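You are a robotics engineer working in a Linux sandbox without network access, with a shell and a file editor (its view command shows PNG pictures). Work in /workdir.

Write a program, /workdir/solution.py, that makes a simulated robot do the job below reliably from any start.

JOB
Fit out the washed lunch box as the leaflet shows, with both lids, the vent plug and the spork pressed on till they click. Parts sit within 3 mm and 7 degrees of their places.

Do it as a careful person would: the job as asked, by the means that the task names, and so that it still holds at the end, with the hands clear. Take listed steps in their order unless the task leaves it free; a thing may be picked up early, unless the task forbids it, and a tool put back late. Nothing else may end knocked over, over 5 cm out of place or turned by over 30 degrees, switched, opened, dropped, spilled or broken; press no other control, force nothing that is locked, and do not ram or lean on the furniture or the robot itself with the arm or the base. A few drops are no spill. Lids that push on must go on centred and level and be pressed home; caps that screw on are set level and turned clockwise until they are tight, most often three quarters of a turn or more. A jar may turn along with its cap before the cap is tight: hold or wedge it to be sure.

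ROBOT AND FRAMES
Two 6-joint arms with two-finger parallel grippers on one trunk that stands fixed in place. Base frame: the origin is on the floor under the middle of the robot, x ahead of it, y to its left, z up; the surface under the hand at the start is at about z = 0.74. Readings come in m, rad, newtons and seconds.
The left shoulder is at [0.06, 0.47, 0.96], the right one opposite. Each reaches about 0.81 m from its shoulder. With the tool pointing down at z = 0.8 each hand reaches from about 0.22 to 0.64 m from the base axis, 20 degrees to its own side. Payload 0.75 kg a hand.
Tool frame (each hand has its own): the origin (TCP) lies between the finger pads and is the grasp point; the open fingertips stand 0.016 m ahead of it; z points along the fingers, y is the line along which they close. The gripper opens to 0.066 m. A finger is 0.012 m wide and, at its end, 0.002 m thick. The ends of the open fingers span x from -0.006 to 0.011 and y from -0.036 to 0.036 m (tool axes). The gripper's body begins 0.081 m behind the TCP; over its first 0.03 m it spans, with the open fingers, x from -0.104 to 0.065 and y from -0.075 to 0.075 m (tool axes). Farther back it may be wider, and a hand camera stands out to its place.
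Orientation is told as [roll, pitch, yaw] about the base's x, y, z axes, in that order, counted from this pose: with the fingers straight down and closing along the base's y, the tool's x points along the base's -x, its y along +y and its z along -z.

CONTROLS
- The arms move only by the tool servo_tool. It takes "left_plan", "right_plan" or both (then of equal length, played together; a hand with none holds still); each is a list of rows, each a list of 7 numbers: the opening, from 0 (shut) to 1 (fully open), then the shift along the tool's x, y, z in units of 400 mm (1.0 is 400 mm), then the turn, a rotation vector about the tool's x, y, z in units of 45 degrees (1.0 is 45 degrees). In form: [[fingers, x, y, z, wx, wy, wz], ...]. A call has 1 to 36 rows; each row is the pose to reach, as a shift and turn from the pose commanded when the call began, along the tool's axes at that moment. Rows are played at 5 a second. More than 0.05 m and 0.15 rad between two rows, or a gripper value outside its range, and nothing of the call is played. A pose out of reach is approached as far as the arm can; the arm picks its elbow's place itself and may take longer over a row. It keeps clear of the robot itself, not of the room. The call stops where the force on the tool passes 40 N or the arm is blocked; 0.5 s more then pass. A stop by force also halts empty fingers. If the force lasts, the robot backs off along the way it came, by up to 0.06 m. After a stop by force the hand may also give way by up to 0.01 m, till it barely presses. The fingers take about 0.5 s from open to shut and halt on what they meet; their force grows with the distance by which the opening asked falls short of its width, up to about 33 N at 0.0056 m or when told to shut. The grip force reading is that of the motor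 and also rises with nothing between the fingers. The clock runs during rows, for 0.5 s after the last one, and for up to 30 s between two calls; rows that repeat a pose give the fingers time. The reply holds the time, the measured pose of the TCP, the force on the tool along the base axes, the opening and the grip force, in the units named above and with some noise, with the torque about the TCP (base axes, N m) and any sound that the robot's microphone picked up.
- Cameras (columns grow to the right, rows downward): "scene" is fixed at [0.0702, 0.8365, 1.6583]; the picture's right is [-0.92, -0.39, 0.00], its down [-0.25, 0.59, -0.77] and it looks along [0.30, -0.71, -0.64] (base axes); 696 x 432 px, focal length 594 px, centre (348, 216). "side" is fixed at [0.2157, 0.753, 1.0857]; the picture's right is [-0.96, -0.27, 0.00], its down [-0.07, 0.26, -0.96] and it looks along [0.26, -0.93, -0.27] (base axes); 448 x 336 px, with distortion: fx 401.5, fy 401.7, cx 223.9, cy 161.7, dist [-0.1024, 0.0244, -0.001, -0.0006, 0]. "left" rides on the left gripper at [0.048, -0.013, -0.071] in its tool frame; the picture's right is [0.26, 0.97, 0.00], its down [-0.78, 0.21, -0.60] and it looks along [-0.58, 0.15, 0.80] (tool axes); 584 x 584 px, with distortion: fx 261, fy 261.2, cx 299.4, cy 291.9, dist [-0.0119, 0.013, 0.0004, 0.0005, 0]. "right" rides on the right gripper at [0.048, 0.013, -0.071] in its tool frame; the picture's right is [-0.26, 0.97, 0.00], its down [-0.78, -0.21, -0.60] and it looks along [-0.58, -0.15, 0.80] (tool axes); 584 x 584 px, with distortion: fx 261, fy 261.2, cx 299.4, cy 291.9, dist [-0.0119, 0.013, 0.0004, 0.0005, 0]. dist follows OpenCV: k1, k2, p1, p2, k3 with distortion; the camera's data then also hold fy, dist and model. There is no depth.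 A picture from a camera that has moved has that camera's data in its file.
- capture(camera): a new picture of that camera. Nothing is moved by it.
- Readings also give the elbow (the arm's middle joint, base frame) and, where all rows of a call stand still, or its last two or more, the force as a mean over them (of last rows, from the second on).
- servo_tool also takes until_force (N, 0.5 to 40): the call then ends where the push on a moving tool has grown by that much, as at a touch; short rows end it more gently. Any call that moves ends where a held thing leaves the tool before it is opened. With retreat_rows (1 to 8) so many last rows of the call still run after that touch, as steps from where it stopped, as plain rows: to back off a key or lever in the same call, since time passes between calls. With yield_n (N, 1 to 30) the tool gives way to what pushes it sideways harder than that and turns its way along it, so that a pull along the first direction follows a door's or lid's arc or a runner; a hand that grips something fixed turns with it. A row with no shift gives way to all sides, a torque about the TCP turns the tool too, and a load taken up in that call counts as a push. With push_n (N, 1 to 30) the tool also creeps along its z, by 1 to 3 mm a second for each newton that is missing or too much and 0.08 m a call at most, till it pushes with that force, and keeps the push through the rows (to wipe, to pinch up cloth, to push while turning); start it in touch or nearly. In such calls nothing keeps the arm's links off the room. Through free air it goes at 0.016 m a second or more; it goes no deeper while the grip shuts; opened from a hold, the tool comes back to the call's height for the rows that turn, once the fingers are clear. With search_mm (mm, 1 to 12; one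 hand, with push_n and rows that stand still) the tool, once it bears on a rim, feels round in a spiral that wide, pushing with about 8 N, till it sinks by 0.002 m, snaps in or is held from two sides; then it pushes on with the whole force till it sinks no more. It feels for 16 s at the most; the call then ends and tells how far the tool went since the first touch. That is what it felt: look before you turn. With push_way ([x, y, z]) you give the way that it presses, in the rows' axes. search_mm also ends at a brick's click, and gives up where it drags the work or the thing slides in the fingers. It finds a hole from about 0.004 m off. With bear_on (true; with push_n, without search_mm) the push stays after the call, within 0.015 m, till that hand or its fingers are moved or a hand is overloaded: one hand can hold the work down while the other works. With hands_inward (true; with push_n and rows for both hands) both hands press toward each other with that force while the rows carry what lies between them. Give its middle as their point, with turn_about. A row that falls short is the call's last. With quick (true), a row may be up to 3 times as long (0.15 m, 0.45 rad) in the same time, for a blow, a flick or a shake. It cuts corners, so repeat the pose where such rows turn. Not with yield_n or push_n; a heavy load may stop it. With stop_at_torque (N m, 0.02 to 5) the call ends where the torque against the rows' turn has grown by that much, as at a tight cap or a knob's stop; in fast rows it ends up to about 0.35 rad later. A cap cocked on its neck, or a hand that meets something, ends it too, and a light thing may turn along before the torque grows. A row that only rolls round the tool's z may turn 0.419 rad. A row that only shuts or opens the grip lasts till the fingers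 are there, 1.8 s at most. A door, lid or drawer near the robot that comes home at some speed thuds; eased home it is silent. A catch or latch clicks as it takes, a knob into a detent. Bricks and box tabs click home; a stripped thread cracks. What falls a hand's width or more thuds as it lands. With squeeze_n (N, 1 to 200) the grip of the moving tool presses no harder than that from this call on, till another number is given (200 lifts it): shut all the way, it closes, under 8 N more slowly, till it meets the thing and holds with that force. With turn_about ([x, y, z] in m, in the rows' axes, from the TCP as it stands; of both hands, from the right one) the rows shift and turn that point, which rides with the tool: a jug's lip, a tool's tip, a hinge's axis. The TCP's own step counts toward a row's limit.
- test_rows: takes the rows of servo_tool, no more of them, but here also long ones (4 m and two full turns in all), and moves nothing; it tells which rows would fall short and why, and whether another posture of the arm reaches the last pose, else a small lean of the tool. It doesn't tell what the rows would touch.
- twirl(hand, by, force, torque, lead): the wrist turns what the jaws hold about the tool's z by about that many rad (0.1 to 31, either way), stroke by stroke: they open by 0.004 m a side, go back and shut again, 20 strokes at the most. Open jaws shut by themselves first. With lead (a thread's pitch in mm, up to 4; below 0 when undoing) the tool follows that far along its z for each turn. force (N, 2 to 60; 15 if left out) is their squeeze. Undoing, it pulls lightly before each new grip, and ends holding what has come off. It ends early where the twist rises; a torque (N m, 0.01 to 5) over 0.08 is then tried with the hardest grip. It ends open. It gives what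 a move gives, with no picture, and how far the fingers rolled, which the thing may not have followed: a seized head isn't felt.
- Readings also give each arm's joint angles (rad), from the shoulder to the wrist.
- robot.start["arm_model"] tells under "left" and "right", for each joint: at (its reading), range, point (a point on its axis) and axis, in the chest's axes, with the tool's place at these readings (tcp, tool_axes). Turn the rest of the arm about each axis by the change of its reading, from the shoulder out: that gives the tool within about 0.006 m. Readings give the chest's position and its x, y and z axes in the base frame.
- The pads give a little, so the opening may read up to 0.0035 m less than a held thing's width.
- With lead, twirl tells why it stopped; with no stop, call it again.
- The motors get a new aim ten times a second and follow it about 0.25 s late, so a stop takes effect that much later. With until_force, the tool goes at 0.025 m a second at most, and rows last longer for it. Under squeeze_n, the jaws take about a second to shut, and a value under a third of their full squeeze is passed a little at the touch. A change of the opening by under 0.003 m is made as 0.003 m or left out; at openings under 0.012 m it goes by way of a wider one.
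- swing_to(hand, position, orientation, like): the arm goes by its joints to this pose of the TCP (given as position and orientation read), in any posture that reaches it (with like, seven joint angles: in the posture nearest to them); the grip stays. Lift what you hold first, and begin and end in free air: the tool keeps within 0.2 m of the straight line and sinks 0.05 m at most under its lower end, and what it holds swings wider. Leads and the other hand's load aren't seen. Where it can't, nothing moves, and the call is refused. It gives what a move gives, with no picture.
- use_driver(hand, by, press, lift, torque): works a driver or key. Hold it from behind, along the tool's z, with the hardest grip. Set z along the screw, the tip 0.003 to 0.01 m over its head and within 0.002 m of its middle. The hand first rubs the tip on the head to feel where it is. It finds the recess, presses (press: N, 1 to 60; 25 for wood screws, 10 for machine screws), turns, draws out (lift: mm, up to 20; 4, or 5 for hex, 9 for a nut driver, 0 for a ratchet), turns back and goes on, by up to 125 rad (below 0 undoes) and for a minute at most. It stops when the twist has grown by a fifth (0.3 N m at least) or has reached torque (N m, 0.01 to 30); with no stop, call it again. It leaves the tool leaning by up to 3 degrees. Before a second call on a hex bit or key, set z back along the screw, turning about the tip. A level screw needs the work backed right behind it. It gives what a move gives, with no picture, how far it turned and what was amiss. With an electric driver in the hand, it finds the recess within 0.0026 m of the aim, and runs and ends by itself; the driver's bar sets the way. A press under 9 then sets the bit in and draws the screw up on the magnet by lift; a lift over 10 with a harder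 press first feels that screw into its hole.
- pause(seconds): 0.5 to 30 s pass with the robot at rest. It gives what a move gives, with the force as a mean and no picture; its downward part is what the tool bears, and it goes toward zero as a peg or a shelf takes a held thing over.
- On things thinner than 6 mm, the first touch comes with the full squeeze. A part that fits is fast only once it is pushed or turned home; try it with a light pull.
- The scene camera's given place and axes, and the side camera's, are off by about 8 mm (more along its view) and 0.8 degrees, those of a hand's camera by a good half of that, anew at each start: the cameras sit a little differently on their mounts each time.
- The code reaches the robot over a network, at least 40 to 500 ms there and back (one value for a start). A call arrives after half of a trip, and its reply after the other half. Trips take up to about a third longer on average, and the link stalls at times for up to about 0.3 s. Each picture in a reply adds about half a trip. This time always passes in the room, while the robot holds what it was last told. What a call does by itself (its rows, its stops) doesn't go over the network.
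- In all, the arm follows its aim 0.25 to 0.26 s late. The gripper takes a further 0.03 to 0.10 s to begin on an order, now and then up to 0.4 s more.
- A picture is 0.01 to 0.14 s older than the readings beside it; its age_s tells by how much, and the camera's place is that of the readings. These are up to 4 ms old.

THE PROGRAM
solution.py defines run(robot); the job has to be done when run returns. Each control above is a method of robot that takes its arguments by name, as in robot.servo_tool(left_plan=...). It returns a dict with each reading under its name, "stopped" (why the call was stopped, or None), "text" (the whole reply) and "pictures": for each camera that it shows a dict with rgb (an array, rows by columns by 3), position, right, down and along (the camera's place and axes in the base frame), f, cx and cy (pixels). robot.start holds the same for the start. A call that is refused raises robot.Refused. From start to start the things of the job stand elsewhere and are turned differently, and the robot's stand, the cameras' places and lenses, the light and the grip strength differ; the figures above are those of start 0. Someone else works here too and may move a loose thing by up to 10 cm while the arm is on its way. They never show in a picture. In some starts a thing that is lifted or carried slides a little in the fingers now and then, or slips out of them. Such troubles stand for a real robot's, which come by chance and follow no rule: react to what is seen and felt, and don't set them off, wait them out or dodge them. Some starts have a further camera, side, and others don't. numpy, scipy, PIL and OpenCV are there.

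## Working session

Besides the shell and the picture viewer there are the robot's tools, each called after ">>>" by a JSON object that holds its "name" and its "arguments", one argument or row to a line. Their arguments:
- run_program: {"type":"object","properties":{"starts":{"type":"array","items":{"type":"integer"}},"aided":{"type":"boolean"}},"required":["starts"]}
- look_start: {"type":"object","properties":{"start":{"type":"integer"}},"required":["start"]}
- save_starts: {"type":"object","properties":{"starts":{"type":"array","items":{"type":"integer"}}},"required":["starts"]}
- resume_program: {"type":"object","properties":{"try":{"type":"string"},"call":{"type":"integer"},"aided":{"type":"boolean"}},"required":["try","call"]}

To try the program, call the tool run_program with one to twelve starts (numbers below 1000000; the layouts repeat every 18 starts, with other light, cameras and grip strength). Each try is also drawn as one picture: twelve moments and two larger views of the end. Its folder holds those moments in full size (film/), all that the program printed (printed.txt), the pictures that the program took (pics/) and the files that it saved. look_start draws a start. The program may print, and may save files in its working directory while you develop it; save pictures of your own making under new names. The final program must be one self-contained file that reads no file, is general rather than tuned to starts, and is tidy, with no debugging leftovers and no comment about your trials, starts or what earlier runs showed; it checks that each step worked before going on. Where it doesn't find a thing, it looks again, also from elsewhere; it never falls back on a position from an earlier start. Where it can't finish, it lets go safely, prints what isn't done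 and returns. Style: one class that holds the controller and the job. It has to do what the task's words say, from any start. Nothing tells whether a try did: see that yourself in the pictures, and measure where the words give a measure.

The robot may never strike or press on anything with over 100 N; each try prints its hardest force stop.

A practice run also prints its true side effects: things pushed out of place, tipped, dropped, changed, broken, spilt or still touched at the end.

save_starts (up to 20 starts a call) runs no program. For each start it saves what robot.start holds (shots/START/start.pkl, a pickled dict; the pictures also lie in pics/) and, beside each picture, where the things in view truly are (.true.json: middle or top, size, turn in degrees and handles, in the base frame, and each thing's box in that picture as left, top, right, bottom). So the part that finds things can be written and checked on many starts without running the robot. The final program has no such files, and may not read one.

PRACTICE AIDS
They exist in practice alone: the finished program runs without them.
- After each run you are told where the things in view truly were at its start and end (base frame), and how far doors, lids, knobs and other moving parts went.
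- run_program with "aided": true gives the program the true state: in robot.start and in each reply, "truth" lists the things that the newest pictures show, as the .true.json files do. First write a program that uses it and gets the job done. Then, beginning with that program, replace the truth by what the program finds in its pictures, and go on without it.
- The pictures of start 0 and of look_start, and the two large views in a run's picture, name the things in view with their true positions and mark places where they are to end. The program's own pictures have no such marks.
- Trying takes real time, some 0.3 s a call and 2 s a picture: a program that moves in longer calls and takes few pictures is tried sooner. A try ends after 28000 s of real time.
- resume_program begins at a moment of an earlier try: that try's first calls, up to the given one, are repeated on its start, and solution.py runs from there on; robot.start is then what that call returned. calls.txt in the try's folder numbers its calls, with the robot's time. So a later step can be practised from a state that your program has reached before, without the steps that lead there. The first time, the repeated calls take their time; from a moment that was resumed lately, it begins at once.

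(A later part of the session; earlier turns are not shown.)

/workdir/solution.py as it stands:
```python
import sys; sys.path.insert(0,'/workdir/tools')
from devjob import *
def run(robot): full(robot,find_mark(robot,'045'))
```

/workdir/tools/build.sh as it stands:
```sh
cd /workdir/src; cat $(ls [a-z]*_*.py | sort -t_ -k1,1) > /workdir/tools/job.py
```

```bash
cd /workdir; cat src/f_hand.py
```

```text
    # ------------------------------------------------------------ handling

    def track(self, view, name, radius=0.012):
        """Update a thing's pose from a picture, searching within the radius; tells whether it is there."""
        pose = self.at_rest(name)
        fit = unmoved = self.fit(view, name, pose, UNMOVED)
        if radius and (fit.support < 0.9 or fit.count < 80):
            fits = [self.search(view, name, pose, radius)]
            if max(fit.support, fits[0].support) < 0.8:
                fits += [self.fit(view, name, level(x * MM, y * MM, 0) @ pose) for x in (-5, 5) for y in (-5, 5)]
            fit = max([unmoved] + fits, key=lambda fit: fit.merit + 4 * (fit is unmoved))
        self.note("track", name, fit.count, fit.support, step_of(inv(self.scene()[name]) @ fit.pose), fit.doubt, fit.bleed, "" if fit is unmoved else "wide")  #dev
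        if not self.credible(name, fit):
            return False
        self.record(name, fit.pose)
        return True

    def turned_round(self, view, name):
        """Tell the ends of a part apart by where its colour shows; true if they had been mistaken."""
        if SHAPES[name].symmetry != 360 or name == "box" or self.has_fallen(name):
            return False
        pieces, pose = SHAPES[name].pieces, self.scene()[name]
        flipped = self.fit(view, name, pose @ frame(about(2, np.pi))).pose
        evidence = (2 * ramp(self.colour_map(view, pieces[0].colour, True), 0.1, 0.6) - 1) * (1 - view.fingers)
        scores = [np.sum(evidence * self.paint(view, [apply(inv(self.camera(view)) @ each, piece.points)
                                                      for piece in pieces if piece.colour == pieces[0].colour]))
                  for each in (pose, flipped)]
        self.note("flip", float(scores[0] - scores[1]))  #dev
        if scores[1] < scores[0] + 10:
            return False
        self.record(name, flipped)
        return True

    def check_grip(self, view, jostled=False):
        """Measure how the held thing lies in the fingers; tells whether it has slid or tilted there."""
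        arm, tool = self.arms[view.hand], self.true_pose(view.hand, view.joints)
        pads, believed, fresh = tool @ frame(position=PAD - (0, 0, 0.003)), tool @ inv(arm.grip), not arm.in_view
        if not self.holds(view.hand):
            raise RuntimeError(f"the {arm.held} has slipped out of the fingers")

        def refit(drop, tilt, spread, reaches):
            start = raised(pads, -drop * MM) @ frame(about(1, tilt * DEG))
            fit = self.fit(view, arm.held, start @ inv(pads) @ believed, spread, pivot=start, reaches=reaches)
            fit.merit = fit.count * fit.support * (1 - 0.003 * abs(drop) - 0.005 * abs(tilt) - 0.05 * (drop * tilt != 0))
            return fit

        fit = steady = refit(0, 0, PICKED, (7, 4, 2.5)) if fresh else refit(0, 0, IN_HAND, (3, 2.5))
        if steady.support < 0.8:
            tilts = (0, -4, 4, -8, 8, -14, 14, -22, 22) if jostled or steady.support < 0.4 else (0,)
            best = max((refit(drop, tilt, PICKED if fresh else SLIPPED, (4, 2.5))
                        for drop in (0, 3, 6, 9, 12, -3, -6) for tilt in tilts), key=lambda fit: fit.merit)
            slip = step_of(inv(pads) @ best.pose @ inv(believed) @ pads)
            self.note("  other", best.count, best.support, slip)  #dev
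            if (best.support > max(0.7, steady.support + 0.1) and best.count > max(0.75 * arm.in_view, steady.count)
                    and (fresh or norm(slip[:3]) > 2.5 * MM or abs(slip[4]) > 3 * DEG)):
                fit = best
        self.note("grip", arm.held, steady.count, steady.support, steady.step, steady.bleed, "" if fit is steady else "SLID")  #dev
        if fit.support < 0.25:
            raise RuntimeError(f"the {arm.held} lies askew in the fingers")
        if fit.support > 0.7 and (fresh or fit is not steady or norm(fit.step[3:]) > 0.9 * DEG):
            spin = 0 if SHAPES[arm.held].symmetry else yaw_of(inv(believed) @ fit.pose)
            arm.grip, arm.in_view = frame(about(2, spin)) @ inv(fit.pose) @ tool, fit.count
        return fit is not steady

    def holds(self, hand):
        return self.reading[hand + "_width"] > 0.8 * MM

    def straddle(self, hand, name, grip):
        """Bring the open fingers down on both sides of a thing; returns the tool's goal."""
        goal, how = self.where[name] @ grip, self.handling[name]
        self.travel(hand, raised(goal, SAFE_HEIGHT - goal[2, 3]))
        self.set_opening(hand, how.width + how.gap)
        self.move(hand, raised(goal, LIFT))
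        view = self.look(hand)
        if not self.track(view, name) or self.turned_round(view, name):
            raise RuntimeError(f"the {name} does not lie as expected")
        goal = self.where[name] @ grip
        self.approach(hand, raised(goal, LIFT - 0.012), 2 * MM)
        if not self.lower(hand, goal, 1 * MM) and self.miss(hand)[2] < -0.0035 - abs(goal[2, 1]) * how.gap / 2:
            raise RuntimeError(f"the fingers do not get down beside the {name}")
        if how.sink:
            self.lower(hand, raised(goal, -how.sink), 3 * MM, 0.002)
        else:
            self.relax(hand)
        return goal

    def close_on(self, hand, name, grip, goal):
        """Shut the fingers, which are meant to be at the goal, and take the thing to be held with this grip."""
        arm, how = self.arms[hand], self.handling[name]
        along = (inv(goal) @ self.tool(hand))[:3, 3] * (1, 0, 1)
        width = self.set_opening(hand, 0)
        tilt = turn_of((inv(goal) @ self.tool(hand))[:3, :3])[1]
        self.note("closed", width / MM, np.r_[along], tilt / DEG, self.reading[hand + "_gripper_force"])  #dev
        if abs(width - how.width + MM) > 2 * MM + how.sink / 3:
            raise RuntimeError(f"the fingers did not close on the {name}")
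        arm.held, arm.grip, arm.in_view = name, grip @ frame(about(1, tilt), along), 0

    def pick(self, name, plan):
        hand, arm = plan.hand, self.arms[plan.hand]
        self.lying[name] = self.lying.get(name, np.eye(4)) @ inv(self.where[name]) @ plan.source
        self.where[name] = plan.source
        self.handled.add(name)
        goal = self.straddle(hand, name, plan.grip)
        self.close_on(hand, name, plan.grip, goal)
        arm.source = self.where.pop(name)
        self.rise(hand, LIFT)
        arm.goal = raised(goal, LIFT)
        self.check_grip(self.look(hand))

    def draw_back(self, hand, opening):
        """Open the fingers in free air, and draw the tool back along its own axis."""
        self.set_opening(hand, opening)
        self.rise(hand, 0.07, axes=self.tool(hand)[:3, :3] @ DOWN)
        self.arms[hand].goal = self.tool(hand)

    def pass_on(self, name, plan):
        """Hold out a divider that is held by its edges, and take it by its tab with the other hand."""
        giver, taker, opening = self.arms[plan.hand], self.arms[plan.taker], HANDLING[name].width + 0.025
        self.carry(plan.hand, plan.meeting)
        self.check_grip(self.look(plan.hand))
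        self.set_opening(plan.taker, opening)
        grip = plan.turned @ plan.new_grip
        try:
            self.move(plan.taker, *(self.scene()[name] @ grip @ frame(position=(0, 0, -back)) for back in (0.07, 0.035)))
            fit = self.search(self.look(plan.taker), name, self.scene()[name], 0.012, spread=PASSED)
            self.note("passed", fit.count, fit.support, step_of(inv(self.scene()[name]) @ fit.pose), fit.doubt, self.miss(plan.taker))  #dev
            if fit.support < 0.4:
                raise RuntimeError(f"the {name} is not seen in the other hand")
            goal = fit.pose @ grip
            if not self.lower(plan.taker, goal, 1 * MM, 0.01, goal[:3, :3] @ DOWN):
                raise RuntimeError(f"the fingers do not get round the {name}")
            self.relax(plan.taker)
            self.handling[name] = HANDLING[name]
            self.close_on(plan.taker, name, plan.new_grip, goal)
        except RuntimeError:
            self.handling[name] = RIGHTING[name]
            self.draw_back(plan.taker, opening)
            raise
        giver.held = giver.grip = None
        spots, cost = self.free_spots(name, self.where["box"], 360)
        taker.source = spots[np.argmin(cost + self.access(plan.taker, spots @ taker.grip, LIFT, opening, self.others(name)))]
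        self.draw_back(plan.hand, RIGHTING[name].width + RIGHTING[name].release)
        self.make_way(plan.taker)
        self.check_grip(self.look(plan.taker))

    def carry(self, hand, target):
        """Take the held thing over the top of everything to above the target, turning it on the way."""
        arm, shoulder = self.arms[hand], SHOULDER[hand]
        start, goal = arm.goal, target @ arm.grip
        height = max(SAFE_HEIGHT - 0.02, goal[2, 3] + 0.012)
        first, last = (self.joints_for(hand, pose) for pose in (start, goal))
        swing = yaw_of(goal[:, 1:]) - yaw_of(start[:, 1:])
        tilt = turn_of(about(2, swing) @ start[:3, :3] @ goal[:3, :3].T)
        rough = (last - first)[0] - (last - first)[5]
        swing = rough + wrap(swing - rough)
        share = np.linspace(0, 1, 4 + int(max(abs(swing), norm(tilt)) / 0.2))
        ends = [complex(*(pose[:2, 3] - shoulder[:2])) for pose in (start, goal)]
        spots = ends[0] * (ends[1] / ends[0]) ** share
        poses = frame(about(2, swing * (share - 1)) @ turn(np.outer(1 - share, tilt)) @ goal[:3, :3],
                      np.c_[spots.real + shoulder[0], spots.imag + shoulder[1], np.full(len(share), height)])
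        self.make_way(hand)
        self.move(hand, *(self.within_reach(hand, pose) for pose in poses))

    def track_veiled_box(self, view, afresh):
        """Update the box's pose from its outline, which shows faintly through the held lid."""
        seen_from, box = inv(self.camera(view)) @ self.scene()["lid"], flatten(self.where["box"], TABLE)
        opaque = self.paint(view, [apply(seen_from, piece.points) for piece in SHAPES["lid"].pieces])
        view.fingers = view.fingers | cv2.dilate(opaque, np.ones((21, 21), np.uint8))
        shifts = (0, -5 * MM, 5 * MM) if afresh else (0,)
        fit = max((self.fit_pieces(view, VEILED_BOX, box @ level(x, y, 0), STANDING if afresh else UNMOVED,
                                   self.others("box"), reaches=(8 if afresh else 4, 4, 2.5))
                   for x in shifts for y in shifts), key=lambda fit: fit.merit)
        self.note("veiled", fit.count, fit.support, step_of(inv(self.where["box"]) @ fit.pose), fit.doubt, fit.bleed)  #dev
        if not self.credible("box", fit) or fit.doubt[:2].max() > 0.6 * MM:
            return False
        self.where["box"] = fit.pose
        return True

    def beacon(self):
        """The thing by which the box is located."""
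        return "lid" if "lid" in self.fitted else "box"

    def sight(self, hand, afresh=False, jostled=False):
        """Look at the held part and its host; tells whether the part has slid in the fingers.
        Close to its place the part may hide the host."""
        view, name = self.look(hand), self.arms[hand].held
        slid, host = self.check_grip(view, jostled), self.beacon()
        close = (self.scene()[name] - self.seat_pose(name))[2, 3] < SEATS[name].stops[0] - 0.008
        if name == "lid":
            seen = close or self.track_veiled_box(view, afresh) or not afresh
        else:
            seen = self.track(view, host, 0 if close else 0.03 if afresh else 0.012) or close
        if not seen:
            raise RuntimeError(f"the {host} is not where it was")
        return slid

    def line_up(self, hand, offset, height, tolerance, jostled=False):
        """Hold the part at this height over its place, as the camera sees the two."""
        arm = self.arms[hand]
        for _ in range(4):
            self.approach(hand, raised(self.seat_pose(arm.held) @ offset, height) @ arm.grip, tolerance)
            self.sight(hand, jostled=jostled)
            arm.goal = raised(self.seat_pose(arm.held) @ offset, height) @ arm.grip
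            miss = self.miss(hand)
            self.note("line up", height / MM, miss)  #dev
            if norm(miss[:2]) < 2.5 * tolerance and norm(miss[3:]) < 3 * DEG:
                self.lower(hand, arm.goal, tolerance)
                return
        raise RuntimeError(f"the {arm.held} does not line up with its place")

    def height_over_seat(self, hand):
        """How far the held part's underside is above its place; a tilt counts for a little,
        as the part may give in the fingers."""
        name = self.arms[hand].held
        corners = grid((-500, 500), (-500, 500), 0) * SHAPES[name].size
        heights = apply(inv(self.seat_pose(name)) @ self.scene()[name], corners)[:, 2]
        return min(heights.max(), heights.mean() + 0.0012 + 0.1 * (name in DIVIDERS))

    def slide_in(self, hand, offset, jostled):
        """Bring the part down to its place, looking on the way; tells whether it got there."""
        arm, place = self.arms[hand], SEATS[self.arms[hand].held]

        def goal(height, skew=0.0):
            return raised(self.seat_pose(arm.held) @ offset @ frame(about(2, skew)), height) @ arm.grip

        if place.skew:
            skew = max((-place.skew, place.skew), key=lambda skew: self.slack(hand, goal(place.stops[0], skew)))
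            self.line_up(hand, offset @ frame(about(2, skew)), place.stops[0], 1 * MM, jostled)
            if not self.lower(hand, goal(place.stops[1], skew), 1 * MM, 0.005) or self.sight(hand):
                return False
            self.move(hand, goal(place.stops[1]))
            if self.sight(hand):
                return False
            self.lower(hand, goal(place.stops[1]), 0.6 * MM, 0.003)
            if self.lower(hand, goal(0.03), 1.5 * MM, 0.003):
                self.lower(hand, goal(place.drop or -0.008), 3 * MM, 0.005)
        else:
            self.line_up(hand, offset, place.stops[0], 1.5 * MM, jostled)
            self.line_up(hand, offset, place.stops[1], 0.7 * MM)
            self.lower(hand, goal(-0.008), 3 * MM, 0.003)
            self.check_grip(self.look(hand), jostled=True)
        self.note("sunk", self.height_over_seat(hand) / MM, step_of(inv(self.seat_pose(arm.held) @ offset) @ self.scene()[arm.held]))  #dev
        return self.height_over_seat(hand) < place.within

    def press(self, hand, most, travel):
        """Push down, harder and harder and yielding to the sides, till it clicks or the tool has sunk too far."""
        arm, snaps, start = self.arms[hand], self.snaps, self.tool(hand)[2, 3]
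        give = jacobian(hand, self.joints(hand), self.working_point(hand))[:3] / STIFFNESS
        for _ in range(20):
            *sideways, upward = self.reading[hand + "_wrist_force"]
            wanted = most - upward
            if self.snaps > snaps or wanted < 1 or self.tool(hand)[2, 3] < start - travel:
                break
            push = np.r_[0.6 * np.array(sideways), -min(wanted, 5 if wanted > 14 else 2.5)]
            if not self.follow(hand, [arm.aim + push @ give]):
                break
            self.note("  press", self.miss(hand), self.reading[hand + "_wrist_force"])  #dev
        self.relax(hand)

    def release(self, hand):
        """Let go and draw the hand up."""
        arm, how = self.arms[hand], self.handling[self.arms[hand].held]
        self.relax(hand)
        arm.held = arm.grip = None
        self.set_opening(hand, how.width + how.release)
        self.rise(hand, 0.045)
        arm.goal = raised(arm.goal, 0.045)

    def push_home(self, name):
        """Press with the fingertips on the top of a part that has entered its place; a round one is
        kept level by holding them apart."""
        tools, opening = self.scene()[name] @ PRESSING[name], 0 if SHAPES[name].symmetry else 0.4 * SHAPES[name].size[0]
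        costs = {hand: self.access(hand, tools, LIFT, opening, self.others(name)) + 8 * ramp(-tools[:, 2, 2], 1, 0.7)
                 + 0.2 * norm(tools - self.arms[hand].goal, axis=(1, 2)) for hand in HANDS}
        hand = min(costs, key=lambda hand: costs[hand].min())
        if np.isinf(costs[hand].min()):
            raise RuntimeError(f"the {name} cannot be pressed")
        arm, spot, snaps = self.arms[hand], PRESSING[name][costs[hand].argmin()], self.snaps
        self.pushes[name] += 1
        self.set_opening(hand, opening)
        self.travel(hand, raised(self.scene()[name] @ spot, LIFT))
        if not self.track(self.look(hand), self.beacon()):
            raise RuntimeError(f"the {self.beacon()} is not where it was")
        goal = self.scene()[name] @ spot
        self.approach(hand, raised(goal, 0.009), 1 * MM)
        self.lower(hand, raised(goal, -0.008 - SEATS[name].drop), 3 * MM, 0.003)
        if self.miss(hand)[2] < -0.012 - SEATS[name].drop - SEATS[name].within:
            raise RuntimeError(f"something is in the way over the {name}")
        self.press(hand, 38 if SEATS[name].clicks else 10, 0.006)
        self.rise(hand, LIFT)
        arm.goal = raised(goal, LIFT)
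        if self.snaps > snaps:
            self.clicked.add(name)

    def click_in(self, hand):
        """Press the held part on; tells whether it has clicked, or is deep enough to stay by itself."""
        snaps = self.snaps
        self.press(hand, 34, self.height_over_seat(hand) + 0.003)
        if self.snaps == snaps:
            self.check_grip(self.look(hand), jostled=True)
        return self.snaps > snaps or self.height_over_seat(hand) < 0.0045

    def insert(self, hand, name, turned):
        place, snaps = SEATS[name], self.snaps
        for attempt, (x, y) in enumerate(((0, 0), (0, 0), (0, 1.5), (0, -1.5), (1.5, 0), (-1.5, 0))):
            if not attempt or name == "lid":
                hover = raised(self.seat_pose(name) @ turned, place.stops[0])
                aside = 0.04 * (hover @ self.arms[hand].grip)[:3, 0] * (1, 1, 0) * (name == "lid")
                self.carry(hand, frame(position=aside) @ hover)
                self.sight(hand, afresh=True, jostled=attempt > 0)
            entered = self.slide_in(hand, level(x * MM, y * MM, 0) @ turned, attempt > 0)
            if self.snaps > snaps or (entered and (not place.clicks or self.click_in(hand))):
                break
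            self.note("BLOCKED")  #dev
            self.rise(hand, place.stops[0] + 0.008 - (self.scene()[name] - self.seat_pose(name))[2, 3])
        else:
            raise RuntimeError(f"the {name} does not go into its place")
        self.release(hand)
        self.fitted[name], self.pushes[name] = inv(self.where["box"]) @ self.seat_pose(name), 0
        if self.snaps > snaps:
            self.clicked.add(name)
        self.note("snaps", self.snaps - snaps)  #dev

    def measure(self, name, roll=0.0):
        """Look how a part lies in its place; tells whether it is there. A divider, which may have
        jammed in its guides, is looked at from the side."""
        seat, jams = self.seat_pose(name), [(0, 0)]
        target = seat[:3, 3] + (0, 0, 0.03)
        hand = min(HANDS, key=lambda hand: norm(target - self.arms[hand].goal[:3, 3]))
        if name in DIVIDERS:
            outward = target - SHOULDER[hand]
            target = target - 0.08 * np.sign(outward @ seat[:3, 1]) * np.cos(roll) * seat[:3, 1]
            roll = wrap(2 * (yaw_of(seat) - np.arctan2(outward[1], outward[0]))) / 2
            jams += [(height, tilt) for height in (3, 6, 9, 12, 16) for tilt in (0, -5, 5)]
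        view = self.look_at(hand, target, 0.17, roll=roll)
        if not self.track(view, self.beacon(), 0.03):
            raise RuntimeError(f"the {self.beacon()} is not where it was")
        seat = self.seat_pose(name)
        fits = [self.fit(view, name, raised(seat, height * MM) @ frame(about(1, tilt * DEG)),
                         GUIDED if name in DIVIDERS else SEATED, reaches=(4, 3, 2.5)) for height, tilt in jams]
        if name not in DIVIDERS:
            fits.append(self.search(view, name, seat, 0.015, spread=SEATED * (4, 4, 1, 1, 1, 3)))
        fit = max(fits, key=lambda fit: fit.merit * (1.15 if fit is fits[0] else 1))
        self.note("measure", name, fits[0].count, fits[0].support, fit.count, fit.support, step_of(inv(seat) @ fit.pose), fit.doubt)  #dev
        if fit.support < 0.4 or fit.count < 12:
            return False
        if name not in self.clicked:
            self.fitted[name] = inv(self.where["box"]) @ fit.pose
        return True

    def is_near_seat(self, name, shift, height, angle):
        """Whether a part is within this shift, height and angle of its place."""
        offsets = inv(self.seat_pose(name) @ SHAPES[name].turns) @ self.scene()[name]
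        twist = abs(yaw_of(offsets)).min() if SHAPES[name].symmetry else 0
        return (norm(offsets[0, :2, 3]) < shift and abs(offsets[0, 2, 3]) < height
                and np.hypot(twist, lean_of(offsets[0])) < angle)

    def set_down(self, hand, target):
        """Lower the held thing from above the target till it rests, and let it go."""
        name, goal = self.arms[hand].held, target @ self.arms[hand].grip
        self.approach(hand, raised(goal, 0.008), 2 * MM)
        self.lower(hand, raised(goal, -0.008), 4 * MM, 0.003)
        self.release(hand)
        self.lay(name, target)

    def shift(self, name, target, plan):
        """Take a thing to another place on the table, and see where it has come to rest."""
        self.pick(name, plan)
        self.carry(plan.hand, target @ plan.turn)
        self.check_grip(self.look(plan.hand))
        self.set_down(plan.hand, target @ plan.turn)
        if name in RIGHTING or not self.track(self.look(plan.hand), name):
            self.locate(name)

    def drag(self, name):
        """Slide a part along under the shut fingertips, and see where it has come to rest."""
        plan = self.plan_dragging(name)
        if not plan:
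            raise RuntimeError(f"there is no way to move the {name}")
        self.note("===== drag", name, plan.hand, plan.cost, plan.path[0, :3, 3], plan.path[-1, :3, 3], lean_of(plan.path[0]) / DEG)  #dev
        hand, arm = plan.hand, self.arms[plan.hand]
        self.set_opening(hand, 0)
        self.travel(hand, raised(plan.path[0], LIFT))
        self.handled.add(name)
        self.lower(hand, raised(plan.path[0], 0.006), 2 * MM)
        self.lower(hand, raised(plan.path[0], -0.006), 4 * MM, 0.003)
        self.note("  on top", self.miss(hand), self.reading[hand + "_wrist_force"])  #dev
        for pose in raised(plan.path[1:], -0.01 - self.miss(hand)[2]):
            self.move(hand, pose)
            self.note("  dragged", self.miss(hand), self.reading[hand + "_wrist_force"])  #dev
        self.where[name] = plan.end
        self.relax(hand)
        self.rise(hand, LIFT)
        arm.goal = raised(arm.goal, LIFT)
        self.set_opening(hand, FULL_OPENING)
        self.locate(name)

    def tow(self, plan):
        """Draw the rack along by a divider that stands between its pegs."""
        hand, arm, how = plan.hand, self.arms[plan.hand], self.handling[plan.name]
        self.straddle(hand, plan.name, plan.grip)
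        start = self.where[plan.name]
        width = self.set_opening(hand, 0)
        self.note("tow", width / MM, plan.way / MM, plan.yaw / DEG)  #dev
        if self.holds(hand):
            self.rise(hand, 0.004)
            for share in (0.25, 0.5, 0.75, 1):
                self.move(hand, start @ level(0, share * plan.way, 0.004, share * plan.yaw) @ plan.grip)
                self.note("  towed", self.miss(hand), self.reading[hand + "_wrist_force"])  #dev
            self.lower(hand, raised(arm.goal, -0.004), 4 * MM, 0.003)
            shift = flatten(self.tool(hand) @ inv(plan.grip), start[2, 3]) @ inv(start)
            self.where.update({name: shift @ self.where[name] for name in (*self.racked(), "rack")})
        self.relax(hand)
        self.set_opening(hand, how.width + how.gap)
        self.rise(hand, LIFT)
        arm.goal = raised(arm.goal, LIFT)
```

```bash
cd /workdir; cat src/g_job.py; cat tools/stub.py; cat tools/devjob.py
```

```text
    # ------------------------------------------------------------ the job

    def bring_rack_in_reach(self):
        for _ in range(2):
            if "rack" not in self.where or self.rack_cost(np.eye(4)) < 5:
                return
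            for name in ("rack", *self.racked()):
                self.locate(name)
            self.rack_home = self.where["rack"] if self.rack_home is None else self.rack_home
            plan = self.plan_towing()
            if not plan:
                return
            self.tow(plan)

    def put_aside(self, name, box):
        """Take a part to a spot that is handy for going on with it, and clear of the box's place."""
        spot, plan = (self.righting_place if self.has_fallen(name) else self.resting_place)(name, box)
        if not plan:
            return self.drag(name)
        self.note("===== aside", name, plan.hand, plan.cost, spot[:3, 3], lean_of(spot) / DEG, lean_of(plan.grip) / DEG)  #dev
        self.shift(name, spot, plan)

    def arrange(self):
        """Bring the rack and the box to where the arms can work with them."""
        self.bring_rack_in_reach()
        place, in_the_way = self.work_place()
        if place is None:
            return
        for name in in_the_way:
            self.locate(name)
            self.put_aside(name, place)
        self.locate("box")
        plan = self.plan("box", place, LIFT, self.picks("box"))
        if not plan:
            raise RuntimeError("the box is out of reach")
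        self.shift("box", place, plan)

    def prepare(self, name):
        """Plan how to fit a part, standing it up and moving it or the box first where that is needed."""
        for _ in range(3):
            if self.has_fallen(name):
                plan = self.plan_passing(name) if name in DIVIDERS else None
                if plan:
                    return plan
                self.put_aside(name, self.where["box"])
        if self.has_fallen(name):
            raise RuntimeError(f"the {name} does not stay upright")
        plan = self.plan_fitting(name)
        if name in SMALL_PARTS and (not plan or plan.cost > 6):
            self.put_aside(name, self.where["box"])
            if self.has_fallen(name):
                raise RuntimeError(f"the {name} has fallen over")
            plan = self.plan_fitting(name)
        if not plan:
            self.arrange()
            plan = self.plan_fitting(name)
        if not plan:
            raise RuntimeError(f"the {name} is out of reach")
        return plan

    def sits(self, name):
        return name in self.clicked if SEATS[name].clicks else self.is_near_seat(name, 2.5 * MM, 2.5 * MM, 5 * DEG)

    def has_entered(self, name):
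        return name in PRESSING and self.is_near_seat(name, 3.5 * MM, SEATS[name].within + 2 * MM, 10 * DEG)

    def fit_part(self, name):
        """Put a part in, press it home where that is needed, and see that it sits. One that does not
        yield to pressing is taken out and put in anew."""
        if name not in self.fitted:
            self.locate(name)
            if self.sits(name) or self.has_entered(name) and not (self.pushes[name] > 2 and self.plan_fitting(name)):
                self.fitted[name] = inv(self.where["box"]) @ self.where.pop(name)
        if name not in self.fitted:
            plan = self.prepare(name)
            self.note("=====", name, plan.hand, plan.cost, np.degrees(np.arcsin(plan.grip[2, 0])))  #dev
            self.pick(name, plan)
            if self.has_fallen(name):
                self.pass_on(name, plan)
            self.insert(next(hand for hand in HANDS if self.arms[hand].held), name, plan.turn)
        for pushes in range(3):
            if not (self.measure(name) or self.measure(name, np.pi) or name in self.clicked):
                break
            if self.sits(name):
                self.fitted[name] = inv(self.where["box"]) @ self.seat_pose(name)
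                self.done.append(name)
                return
            if pushes == 2 or not self.has_entered(name):
                break
            self.push_home(name)
        self.lay(name, self.where["box"] @ self.fitted.pop(name))
        raise RuntimeError(f"the {name} does not sit in its place")

    def let_go(self):
        """After a setback, draw the hands up, and put back what is still held."""
        for hand, arm in self.arms.items():
            if arm.held and not self.holds(hand):
                name, arm.held = arm.held, None
                self.lay(name, flatten(self.tool(hand) @ inv(arm.grip), TABLE))
            if not arm.held:
                self.set_opening(hand, min(self.reading[hand + "_width"] + 0.01, FULL_OPENING))
            if self.tool(hand)[2, 3] < SAFE_HEIGHT - 0.04:
                self.rise(hand, 0.04)
                arm.goal = self.tool(hand)
            if arm.held:
                self.carry(hand, arm.source)
                self.set_down(hand, arm.source)

    def persist(self, step, *arguments):
        for attempt in range(7):
            try:
                if attempt:
                    self.let_go()
                    self.locate(self.beacon())
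                return step(*arguments)
            except (RuntimeError, self.robot.Refused) as setback:
                print(f"Setback: {setback}")
                self.mishaps += [arm.goal for arm in self.arms.values()]
                if "is not to be found" in str(setback): raise  #dev
        raise RuntimeError("too many setbacks")

    def run(self):
        try:
            self.survey()
            self.stage("survey")  #dev
            self.persist(self.arrange)
            self.stage("arrange")  #dev
            for name in SEATS:
                self.persist(self.fit_part, name)
                self.stage(name)  #dev
            print("The lunch box is fitted out.")
        except (RuntimeError, self.robot.Refused) as trouble:
            print(f"Given up, {trouble}. Not done:", ", ".join(name for name in SEATS if name not in self.done))
        self.withdraw()

    def withdraw(self):
        """Get both hands empty and clear of the table."""
        for _ in range(3):
            try:
                self.let_go()
                for hand in HANDS:
                    self.transfer(hand, PARKED[hand])
                return
            except (RuntimeError, self.robot.Refused) as setback:
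                print(f"Setback: {setback}")
import sys; sys.path.insert(0,'/workdir/tools')
from devjob import *
def run(robot): full(robot)
"""logging wrapper used while developing"""
import sys,pickle,traceback,time
sys.path.insert(0,'/workdir/tools')
from off import *
class Tap:
    def __init__(s,robot): s.r=robot;s.start=robot.start;s.Refused=robot.Refused;s.calls=[];s.truth={t['name']:t for t in robot.start.get('truth',[])};s.job=None;s.marks={}
    def __getattr__(s,n):
        def f(**kw):
            r=getattr(s.r,n)(**kw);rec=dict(r);J=s.job
            for t in r.get('truth') or []: s.truth[t['name']]=t
            if rec.get('pictures'):
                rec['pictures']={k:{**p,'rgb':cv2.imencode('.png',p['rgb'])[1]} for k,p in rec['pictures'].items()}
            st=state(J) if J is not None and n=='capture' else None
            s.calls.append((n,kw,rec,st));return r
        return f
    def true(s,name): return tpose(list(s.truth.values()),name)
def state(J): return pickle.dumps({k:v for k,v in vars(J).items() if k not in('robot','views','mapped','maps') and not callable(v) and not(k=='reading' and v is J.robot.start)})
def upgrade(J,st):
    vars(J).update(st)
    J.handling={n:(RIGHTING if len(h.grips)!=len(HANDLING[n].grips) else HANDLING)[n] for n,h in J.handling.items()}
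    for n,z in st.get('feet',{}).items(): J.lying.setdefault(n,raised(np.eye(4),z))
def mark(J,T,label):
    J.reading=T.pause(seconds=.5);T.calls[-1]=T.calls[-1][:3]+(state(J),);print('MARK',label,len(T.calls))
    T.marks[len(T.calls)]=dict(state=T.calls[-1][3],truth=dict(T.truth),label=label);pickle.dump(dict(start=T.start,marks=T.marks),open('marks.pkl','wb'))
def devrun(robot,body,cls=None,resume=None):
    T=Tap(robot)
    if resume:
        D=pickle.load(open(glob.glob(f'/workdir/runs/{resume[0]}*')[0]+'/marks.pkl','rb'));M=D['marks'][resume[1]]
        J=(cls or LunchBoxJob)(SimpleNamespace(start=D['start']));J.robot=T;upgrade(J,pickle.loads(M['state']));T.start=D['start']
        T.calls=[('old',{},{},None)]*resume[1];T.truth={**M['truth'],**T.truth};T.marks={k:m for k,m in D['marks'].items() if k<=resume[1]}
    else: J=(cls or LunchBoxJob)(T)
    T.job=J
    try: body(J,T)
    except BaseException: traceback.print_exc(file=sys.stdout)
    finally: pickle.dump(dict(start=T.start,calls=T.calls,arms=J.arms,where=J.where),open('log.pkl','wb'))
def compare(J,T):
    G=J.where['box']@inv(T.true('box'))
    for n in SHAPES:
        t=T.true(n)
        if t is None: continue
        if n not in J.where: print('  MISSING',n);continue
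        d=inv(G@t)@J.where[n];s=SHAPES[n].symmetry
        print('  %s %s yaw %.1f'%(n,(d[:3,3]/MM).round(1),((yaw_of(d)/DEG+s/2)%s-s/2) if s else 0),end=';')
    print()
def load(run):
    D=pickle.load(open(glob.glob(f'/workdir/runs/{run}*')[0]+'/log.pkl','rb'));return D
def shots(D): return [i for i,c in enumerate(D['calls']) if c[0]=='capture']
def viewat(D,i,final=False):
    """job state and view at call i"""
    J=LunchBoxJob(SimpleNamespace(start=D['start']));n,kw,rec,st=D['calls'][i];st=pickle.loads(st)
    if isinstance(st,dict): upgrade(J,st)
    else: J.arms,J.where,rd=st;J.reading=rd or J.reading
    if final:
        for h in HANDS: J.arms[h].errors=D['arms'][h].errors
    h=kw['camera'];p=dict(rec['pictures'][h]);p['rgb']=cv2.imdecode(p['rgb'],1)
    return J,J.view_of(h,p,J.reading[h+'_width']),rec.get('truth')
def trace(D):
    """commanded and measured joints after every motion call"""
    J=LunchBoxJob(SimpleNamespace(start=D['start']));aim={h:J.read_pose(h) for h in HANDS};out=[]
    for i,(n,kw,rec,st) in enumerate(D['calls']):
        if n=='capture':continue
        J.reading=rec
        if n=='servo_tool':
            h=[k for k in kw if k.endswith('_plan')][0][:-5];aim[h]=aim[h]@nudge(np.array(kw[h+'_plan'][-1][1:])*ROW_UNITS)
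            if rec['stopped']:aim[h]=J.read_pose(h)
            out.append(SimpleNamespace(i=i,h=h,cmd=joints_of(h,aim[h]),q=J.joints(h),aim=aim[h],pose=J.read_pose(h),rec=rec,rows=len(kw[h+'_plan'])))
    return out
np.set_printoptions(precision=1,suppress=True,linewidth=200)
def rel(T,name,host='box'):
    t=next(t for t in T.truth.values() if t['name']==TN.get(name,name));d=inv(T.true(host))@T.true(name);print('TRUE',name,d[:3,3]/MM,round(yaw_of(d)/DEG),'tilt',t['tilt'],t['foot_top_z'])
class DevJob(LunchBoxJob):
    def stage(s,label):
        T=s.robot
        if T.truth:
            if label=='survey': compare(s,T)
            elif label in SEATS:
                try: rel(T,label,'lid' if SEATS[label].host=='lid' else 'box')
                except Exception as e: print('no truth',e)
        mark(s,T,label)
def find_mark(robot,*runs):
    for f in sorted(f for r in runs for f in glob.glob(f'/workdir/runs/{r}*/marks.pkl')):
        for k,m in pickle.load(open(f,'rb'))['marks'].items():
            r=pickle.loads(m['state']).get('reading')
            if r and np.allclose(r['left_position']+r['right_position'],list(robot.start['left_position'])+list(robot.start['right_position']),atol=1e-3): return f.split('/')[-2],k
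    raise SystemExit('no mark')
def full(robot,resume=None,body=None):
    import contextlib
    def rest(J,T):
        if not resume: return J.run()
        J.survey=lambda:None
        if resume[2:]!=('arrange',): J.arrange0=J.arrange
        first=J.persist
        def persist(step,*a):
            if step.__name__=='arrange' and resume[2:]!=('arrange',): return
            if a and a[0] in J.fitted and (not SEATS[a[0]].clicks or a[0] in J.clicked): return
            return first(step,*a)
        J.persist=persist;J.run()
    with open('full.txt','w',buffering=1) as f, contextlib.redirect_stdout(f): devrun(robot,body or rest,DevJob,resume and resume[:2])
    print(''.join(l for l in open('full.txt') if l.startswith(('Setback','Given','The lunch','Trace')))[-400:])
def drop_in_carry(J,hand,target,row):
    """practice: let go in mid carry"""
    arm=J.arms[hand];name=arm.held;play=J.play
    def cut(h,path,opening=None,**o):
        if h!=hand or len(path)<4: return play(h,path,opening,**o)
        k=min(row if row>=1 else int(row*len(path)),len(path)-1);batch=np.array(path[:k+2]);w=J.reading[h+'_width']
        rows=[[0 if i<k-1 else min((w+.012)/FULL_OPENING,1),*(step_of(s)/ROW_UNITS).tolist()] for i,s in enumerate(inv(tool_pose(h,arm.aim))@tool_pose(h,batch))]
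        J.reading=J.robot.servo_tool(**{h+'_plan':rows+rows[-1:]*2});arm.aim=batch[-1];arm.goal=J.tool(h);J.play=play
        J.set_opening(h,0);print('DROPPED',name,'row',k,'of',len(path));raise RuntimeError('dropped on purpose')
    J.play=cut
    try: LunchBoxJob.carry(J,hand,target)
    finally: del J.play
def tinfo(T,name):
    t=next(t for t in T.truth.values() if t['name']==TN.get(name,name));return {k:v for k,v in t.items() if k not in('name','box','size')}
```

```bash
cd /workdir; for s in 35 36 27 38 31; do echo "### $s"; grep -n -B9 -m1 "Setback" runs/045_start$s/full.txt | cut -c1-170; done
```

```text
### 35
86-MARK arrange 167
87-[170] track pot 125 0.91 [-0.  -0.7  1.2  0.  -0.   0. ] [0.3 0.2 0.3 0.2 0.2 0.9] 0.34 
88-[170] ===== aside pot left 4.09 [340. 320. 740.] 0.0 150.0
89-[174] track pot 112 0.75 [ 0.1 -0.1 -0.2  0.  -0.   0.2] [0.3 0.1 0.2 0.2 0.2 0.9] 0.38 
90-[175]     down [ 2.5 -2.3 -2.4  0.1 -0.4  0.1] [0.6, -0.7, 1.6]
91-[177]   lowered 3 [ 0.  -1.1 -1.8  0.8  0.6  0. ]
92-[178]     down [ -1.8   0.4 -11.9   1.2   1.1  -0.1] [-4.0, 2.7, 1.2]
93-[179]     down [-2.8  1.3 -7.3  1.4  1.5 -0.2] [-0.6, 0.8, 1.5]
94-[182]     down [-1.7  0.5 -6.3  1.2  1.2 -0.1] [2.1, -0.5, 0.9]
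95:Setback: the fingers do not get down beside the pot
### 36
107-[205] track pot lid 99 0.93 [ 0.4 -0.1 -0.4 -0.1  0.1  0.2] [0.2 0.1 0.5 0.3 0.3 0.9] -0.42 
108-[206]     down [ 0.7 -1.  -4.1  0.4  0.5  0.1] [0.7, -0.2, 0.9]
109-[207]     down [-0.6  0.2 -0.7  0.4  0.9 -0.1] [-0.6, 0.4, 1.1]
110-[207]   lowered 2 [-0.6  0.2 -0.7  0.4  0.9 -0.1]
111-[208]     down [ 0.5  0.2 -5.   0.6  0.5 -0.1] [-1.0, 0.9, 0.7]
112-[209]     down [-1.8  1.6 -3.   0.7  1.1 -0.2] [0.2, -0.6, 1.2]
113-[211]     down [-1.7  1.2 -1.3  0.6  1.  -0.1] [0.1, -0.2, 2.2]
114-[212]   lowered 5 [-0.5  0.5 -1.3  0.5  0.7 -0.1]
115-[214] closed 0.0 [-0.8 -0.  -1.6] -0.93 23.9
116:Setback: the fingers did not close on the pot lid
### 27
54-[140]   lowered 9 [ 0.1 -0.1 -0.5  0.5  0.5 -0.1]
55-[141]     down [  1.1  -1.3 -12.3   0.3   0.2  -0.1] [-0.7, 2.2, 0.0]
56-[142]     down [ -1.6   0.8 -10.2   0.8   0.9  -0. ] [-0.4, -0.4, 1.6]
57-[143]     down [-0.5  0.1 -6.3  0.6  0.6 -0. ] [-1.2, 1.7, 4.9]
58-[144]     down [-1.   0.4 -6.2  0.6  0.8 -0. ] [-3.1, 3.3, 10.2]
59-[155] study plug [380.3 199.7 753.2] [(137, 1, 0, 1, [0.96, 0.91, 0.95]), (137, 1, 0, 1, [0.96, 0.91, 0.95]), (136, 1, 0, 1, [0.96, 0.91, 0.93]), (98, 170, 180, 7, [0.
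60-[157] track plug 48 0.96 [-1.7 -1.5 -0.5  0.  -0.1 -0.1] [0.1 0.1 0.7 0.3 0.3 1. ] -0.38 
61-[160] track box 294 0.93 [-0.7 -0.2  0.5  0.2 -0.1 -0.2] [0.  0.1 0.1 0.1 0.2 0.1] -0.08 
62-[164] track box 5 0.03 [ 14.3 -14.   -0.4  -0.2   0.1   0. ] [2.2 4.  0.7 0.3 0.3 4.5] 0.0 wide
63:Setback: the box does not lie as expected
### 38
77-[151]     down [ 0.2  0.2  0.3 -0.   0.2 -0.1] [-0.3, -0.1, 0.3]
78-[151]   lowered 10 [ 0.2  0.2  0.3 -0.   0.2 -0.1]
79-[152]     down [  1.2   0.6 -12.3   0.1  -0.1  -0.1] [-1.6, 0.0, 1.2]
80-[153]     down [ 0.1 -0.  -9.4 -0.   0.2  0. ] [-0.8, -0.3, 0.9]
81-[154]     down [-0.1  0.2 -8.3 -0.1  0.3 -0. ] [-2.3, -1.9, 10.7]
82-[155]     down [-0.3  0.2 -8.1 -0.1  0.3 -0. ] [-7.6, -3.5, 23.1]
83-[159] track pot lid 83 0.87 [ 0.9 -0.1 -0.1 -0.   0.   0.1] [0.2 0.1 0.6 0.3 0.3 0.9] -0.08 
84-[161] track box 277 0.96 [-0.9 -0.3  0.1  0.1  0.  -0.1] [0.1 0.2 0.2 0.2 0.1 0.1] -0.25 
85-[165] track box 4 0.01 [ 0.1  1.3  0.3 -0.1 -0.1  0.5] [0.2 0.3 0.5 0.3 0.3 0.3] -0.06 
86:Setback: the box does not lie as expected
### 31
1-MARK survey 49
2-[52] track rack 193 0.99 [ 0.4 -0.6 -0.4  0.  -0.  -0. ] [0.1 0.1 0.4 0.2 0.2 0.1] -0.13 
3-[54] track long divider 161 0.91 [ 0.3  1.7 -0.3  0.   0.   0. ] [0.1 0.1 0.4 0.2 0.2 0.1] -0.17 
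4-[54] flip 167.59
5-[56] track short divider 110 0.77 [  8.1 -47.2  -0.3   0.1   0.1   0. ] [0.2 0.1 0.4 0.1 0.3 0.1] 0.15 wide
6-[59] track ice pack 169 0.97 [-0.7 -0.4 -0.7 -0.2  0.1 -0.3] [0.1 0.1 0.4 0.3 0.3 0.1] -0.42 
7-[59] ===== aside ice pack right 0.21 [ 300. -280.  740.] 0.0 180.0
8-[63] track ice pack 0 0.0 [ 0.   0.   0.7 -0.2  0.1 -0. ] [1.5 1.5 0.7 0.3 0.3 1. ] 0.0 
9:Setback: the ice pack does not lie as expected
```

```bash
cd /workdir; sed -n '/sunk 5.13/,/TRUE plug/p' runs/046_start38/full.txt | cut -c1-150; sed -n '/sunk 2.07/,/TRUE spork/p' runs/046_start38/full.txt | cut -c1-150; cd tools; sh build.sh; cp stub.py ../solution.py
```

```text
[551] sunk 5.13 [ 1.3  0.1  5.1 -0.1 -0.1  0.1]
[552]   press [ -0.6   1.2 -12.7   0.2  -0.   -0.2] [2.2, -1.6, 8.2]
[553]   press [ -0.6   0.9 -12.    0.   -0.2  -0.1] [-1.5, 2.2, 11.3]
[554]   press [ -0.6   1.  -11.7   0.   -0.2  -0.1] [-0.6, -2.0, 14.8]
[555]   press [ -0.6   0.7 -10.   -0.   -0.2  -0. ] [4.8, -4.5, 18.1]
[556]   press [-0.6  0.5 -9.9 -0.  -0.2 -0. ] [-0.5, 1.3, 19.3]
[557]   press [-0.6  0.5 -9.8 -0.  -0.2 -0. ] [2.7, -3.9, 23.8]
[558]   press [-0.6  0.5 -9.6 -0.  -0.2 -0. ] [0.9, -4.0, 25.1]
[559] heard: snap
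[559]   press [-0.1 -0.1 -5.8 -0.3 -0.3 -0. ] [-0.1, 0.1, 21.1]
[563] snaps 1
[565] track lid 479 0.8 [-0.4 -0.1  0.2 -0.1 -0.2  0. ] [0.1 0.1 0.1 0.1 0.1 0. ] -0.25 
[565] measure plug 42 0.95 42 0.95 [ 0.3 -0.5 -0.2  0.   0.  -0.1] [0.1 0.2 0.5 0.2 0.2 1.9]
TRUE plug [-0.3 36.1 10. ] -54 tilt 0 [0.804, 0.824]
[603] sunk 2.07 [-0.6 -0.5  1.7 -0.1  0.3 -0. ]
[604]   press [-0.5 -0.8 -9.5 -0.4  0.1  0. ] [-1.2, -2.2, 13.1]
[605]   press [-0.4 -0.8 -9.4 -0.4 -0.  -0. ] [-0.2, -0.1, 16.5]
[606] heard: snap
[606]   press [-0.3 -0.4 -8.5 -0.6 -0.  -0. ] [0.7, 0.3, 15.9]
[610] snaps 1
[612] track lid 404 0.81 [-1.6 -0.3 -0.5  0.1 -0.2 -0.3] [0.1 0.1 0.2 0.1 0.2 0.1] -0.22 
[612] measure spork 159 0.9 159 0.9 [ 0.4 -0.3  0.6 -0.  -0.1  0.6] [0.1 0.1 0.4 0.2 0.2 0.1]
TRUE spork [  0.3 -36.1  10. ] 1 tilt 0 [0.804, 0.815]
```

```bash
cd /workdir; grep -A14 -m1 "Setback" runs/045_start35/full.txt | cut -c1-170; echo; grep -B14 -A14 -m1 "Setback" runs/045_start36/full.txt | cut -c1-170 | sed -n '1,5p;15,30p'; ls runs/045_start36; cat runs/045_start36/printed.txt | head -20
```

```text
Setback: the fingers do not get down beside the pot
[187] track box 266 0.94 [ 0.1  0.3  1.  -0.2  0.1  0. ] [0.1 0.1 0.2 0.2 0.2 0.1] -0.29 
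[189] track pot 128 0.93 [-0.1  0.3  0.4  0.  -0.   0. ] [0.3 0.2 0.2 0.2 0.2 0.9] 0.36 
[189] ===== aside pot left 4.23 [340. 320. 740.] 0.0 150.0
[193] track pot 127 0.83 [ 0.1  0.2 -0.2  0.  -0.  -0.1] [0.3 0.1 0.2 0.2 0.2 0.9] 0.35 
[194]     down [ 1.1  1.5 -5.7  0.2  0.1 -0.1] [-0.4, -0.7, 1.4]
[195]     down [ 1.  -0.1 -1.6 -0.3  0.   0.1] [-0.9, -0.7, 1.1]
[195]   lowered 2 [ 1.  -0.1 -1.6 -0.3  0.   0.1]
[196]     down [ 2.3 -0.9 -2.9 -0.6 -0.2  0. ] [-2.5, 2.6, 0.8]
[198]     down [-1.   0.8 -4.3  0.2  0.3  0.1] [0.1, 1.1, 0.6]
[199]     down [-1.3  0.7 -1.1  0.2  0.4  0.1] [-0.2, -0.2, 1.8]
[201]   lowered 6 [-1.  -0.6 -0.5 -0.   0.3 -0.3]
[203] closed 36.7 [-1.  0. -0.] -0.33 33.2
[205]   other 93 0.74 [ 0.2 -0.   0.5  0.1  0.8 -0. ]
[205] grip pot 81 0.64 [-0.7  0.3  2.2  0.1  2.  -0.1] -0.75 SLID

[198] track box 160 0.99 [-0.3 -1.1  0.1  0.1  0.  -0.2] [0.1 0.2 0.3 0.3 0.2 0.1] -0.07 
[198] measure pot 119 0.86 119 0.86 [ 0.1 -0.6  1.3 -0.1  0.  -0.1] [0.1 0.2 0.3 0.2 0.2 1.6]
MARK pot 199
[201] track pot lid 90 0.98 [ 0.2  0.1  0.4  0.1 -0.  -0.3] [0.1 0.1 0.6 0.3 0.3 0.9] -0.39 
[201] ===== pot lid left 0.54 0.0
Setback: the fingers did not close on the pot lid
[219] track box 170 0.99 [ 0.6  0.3  0.2 -0.1  0.  -0.1] [0.1 0.2 0.3 0.3 0.2 0.1] 0.03 
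[221] track pot lid 0 0.0 [ 0.  -0.   0.9  0.   0.   0. ] [1.5 1.5 0.7 0.3 0.3 1. ] 0.0 
[225] track pot lid 89 0.98 [-0.3 -1.  -0.4 -0.  -0.2 -0.1] [0.1 0.1 0.6 0.3 0.3 0.9] -0.27 
[225] ===== pot lid left 0.49 0.0
[229] track pot lid 105 0.95 [ 0.1 -0.4 -0.5 -0.1  0.   0.4] [0.2 0.1 0.5 0.3 0.3 0.9] -0.41 
[230]     down [-0.4 -0.5 -4.9  0.1  0.3  0.2] [-0.3, 1.0, 1.5]
[231]     down [-1.5  0.8 -2.7  0.5  0.5 -0. ] [0.0, -0.3, 1.3]
[232]     down [-1.1  0.7 -0.6  0.5  0.4 -0. ] [-0.1, 0.1, 1.0]
[232]   lowered 3 [-1.1  0.7 -0.6  0.5  0.4 -0. ]
[233]     down [-1.8  2.1 -6.1  0.7  0.6 -0. ] [0.2, -0.4, 1.5]
[235]     down [-1.2  0.  -3.9  0.2  0.3 -0.1] [0.4, 0.3, 0.8]
[236]     down [-0.9  0.2 -1.2  0.2  0.3 -0.2] [0.1, 0.5, 1.4]
[236]   lowered 4 [-0.9  0.2 -1.2  0.2  0.3 -0.2]
[238] closed 44.3 [-1.6  0.  -1.2] -0.5 32.9
calls.txt
film
film.png
full.txt
log.pkl
marks.pkl
pics
printed.txt
solution.py
Setback: the fingers did not close on the pot lid
The lunch box is fitted out.
```

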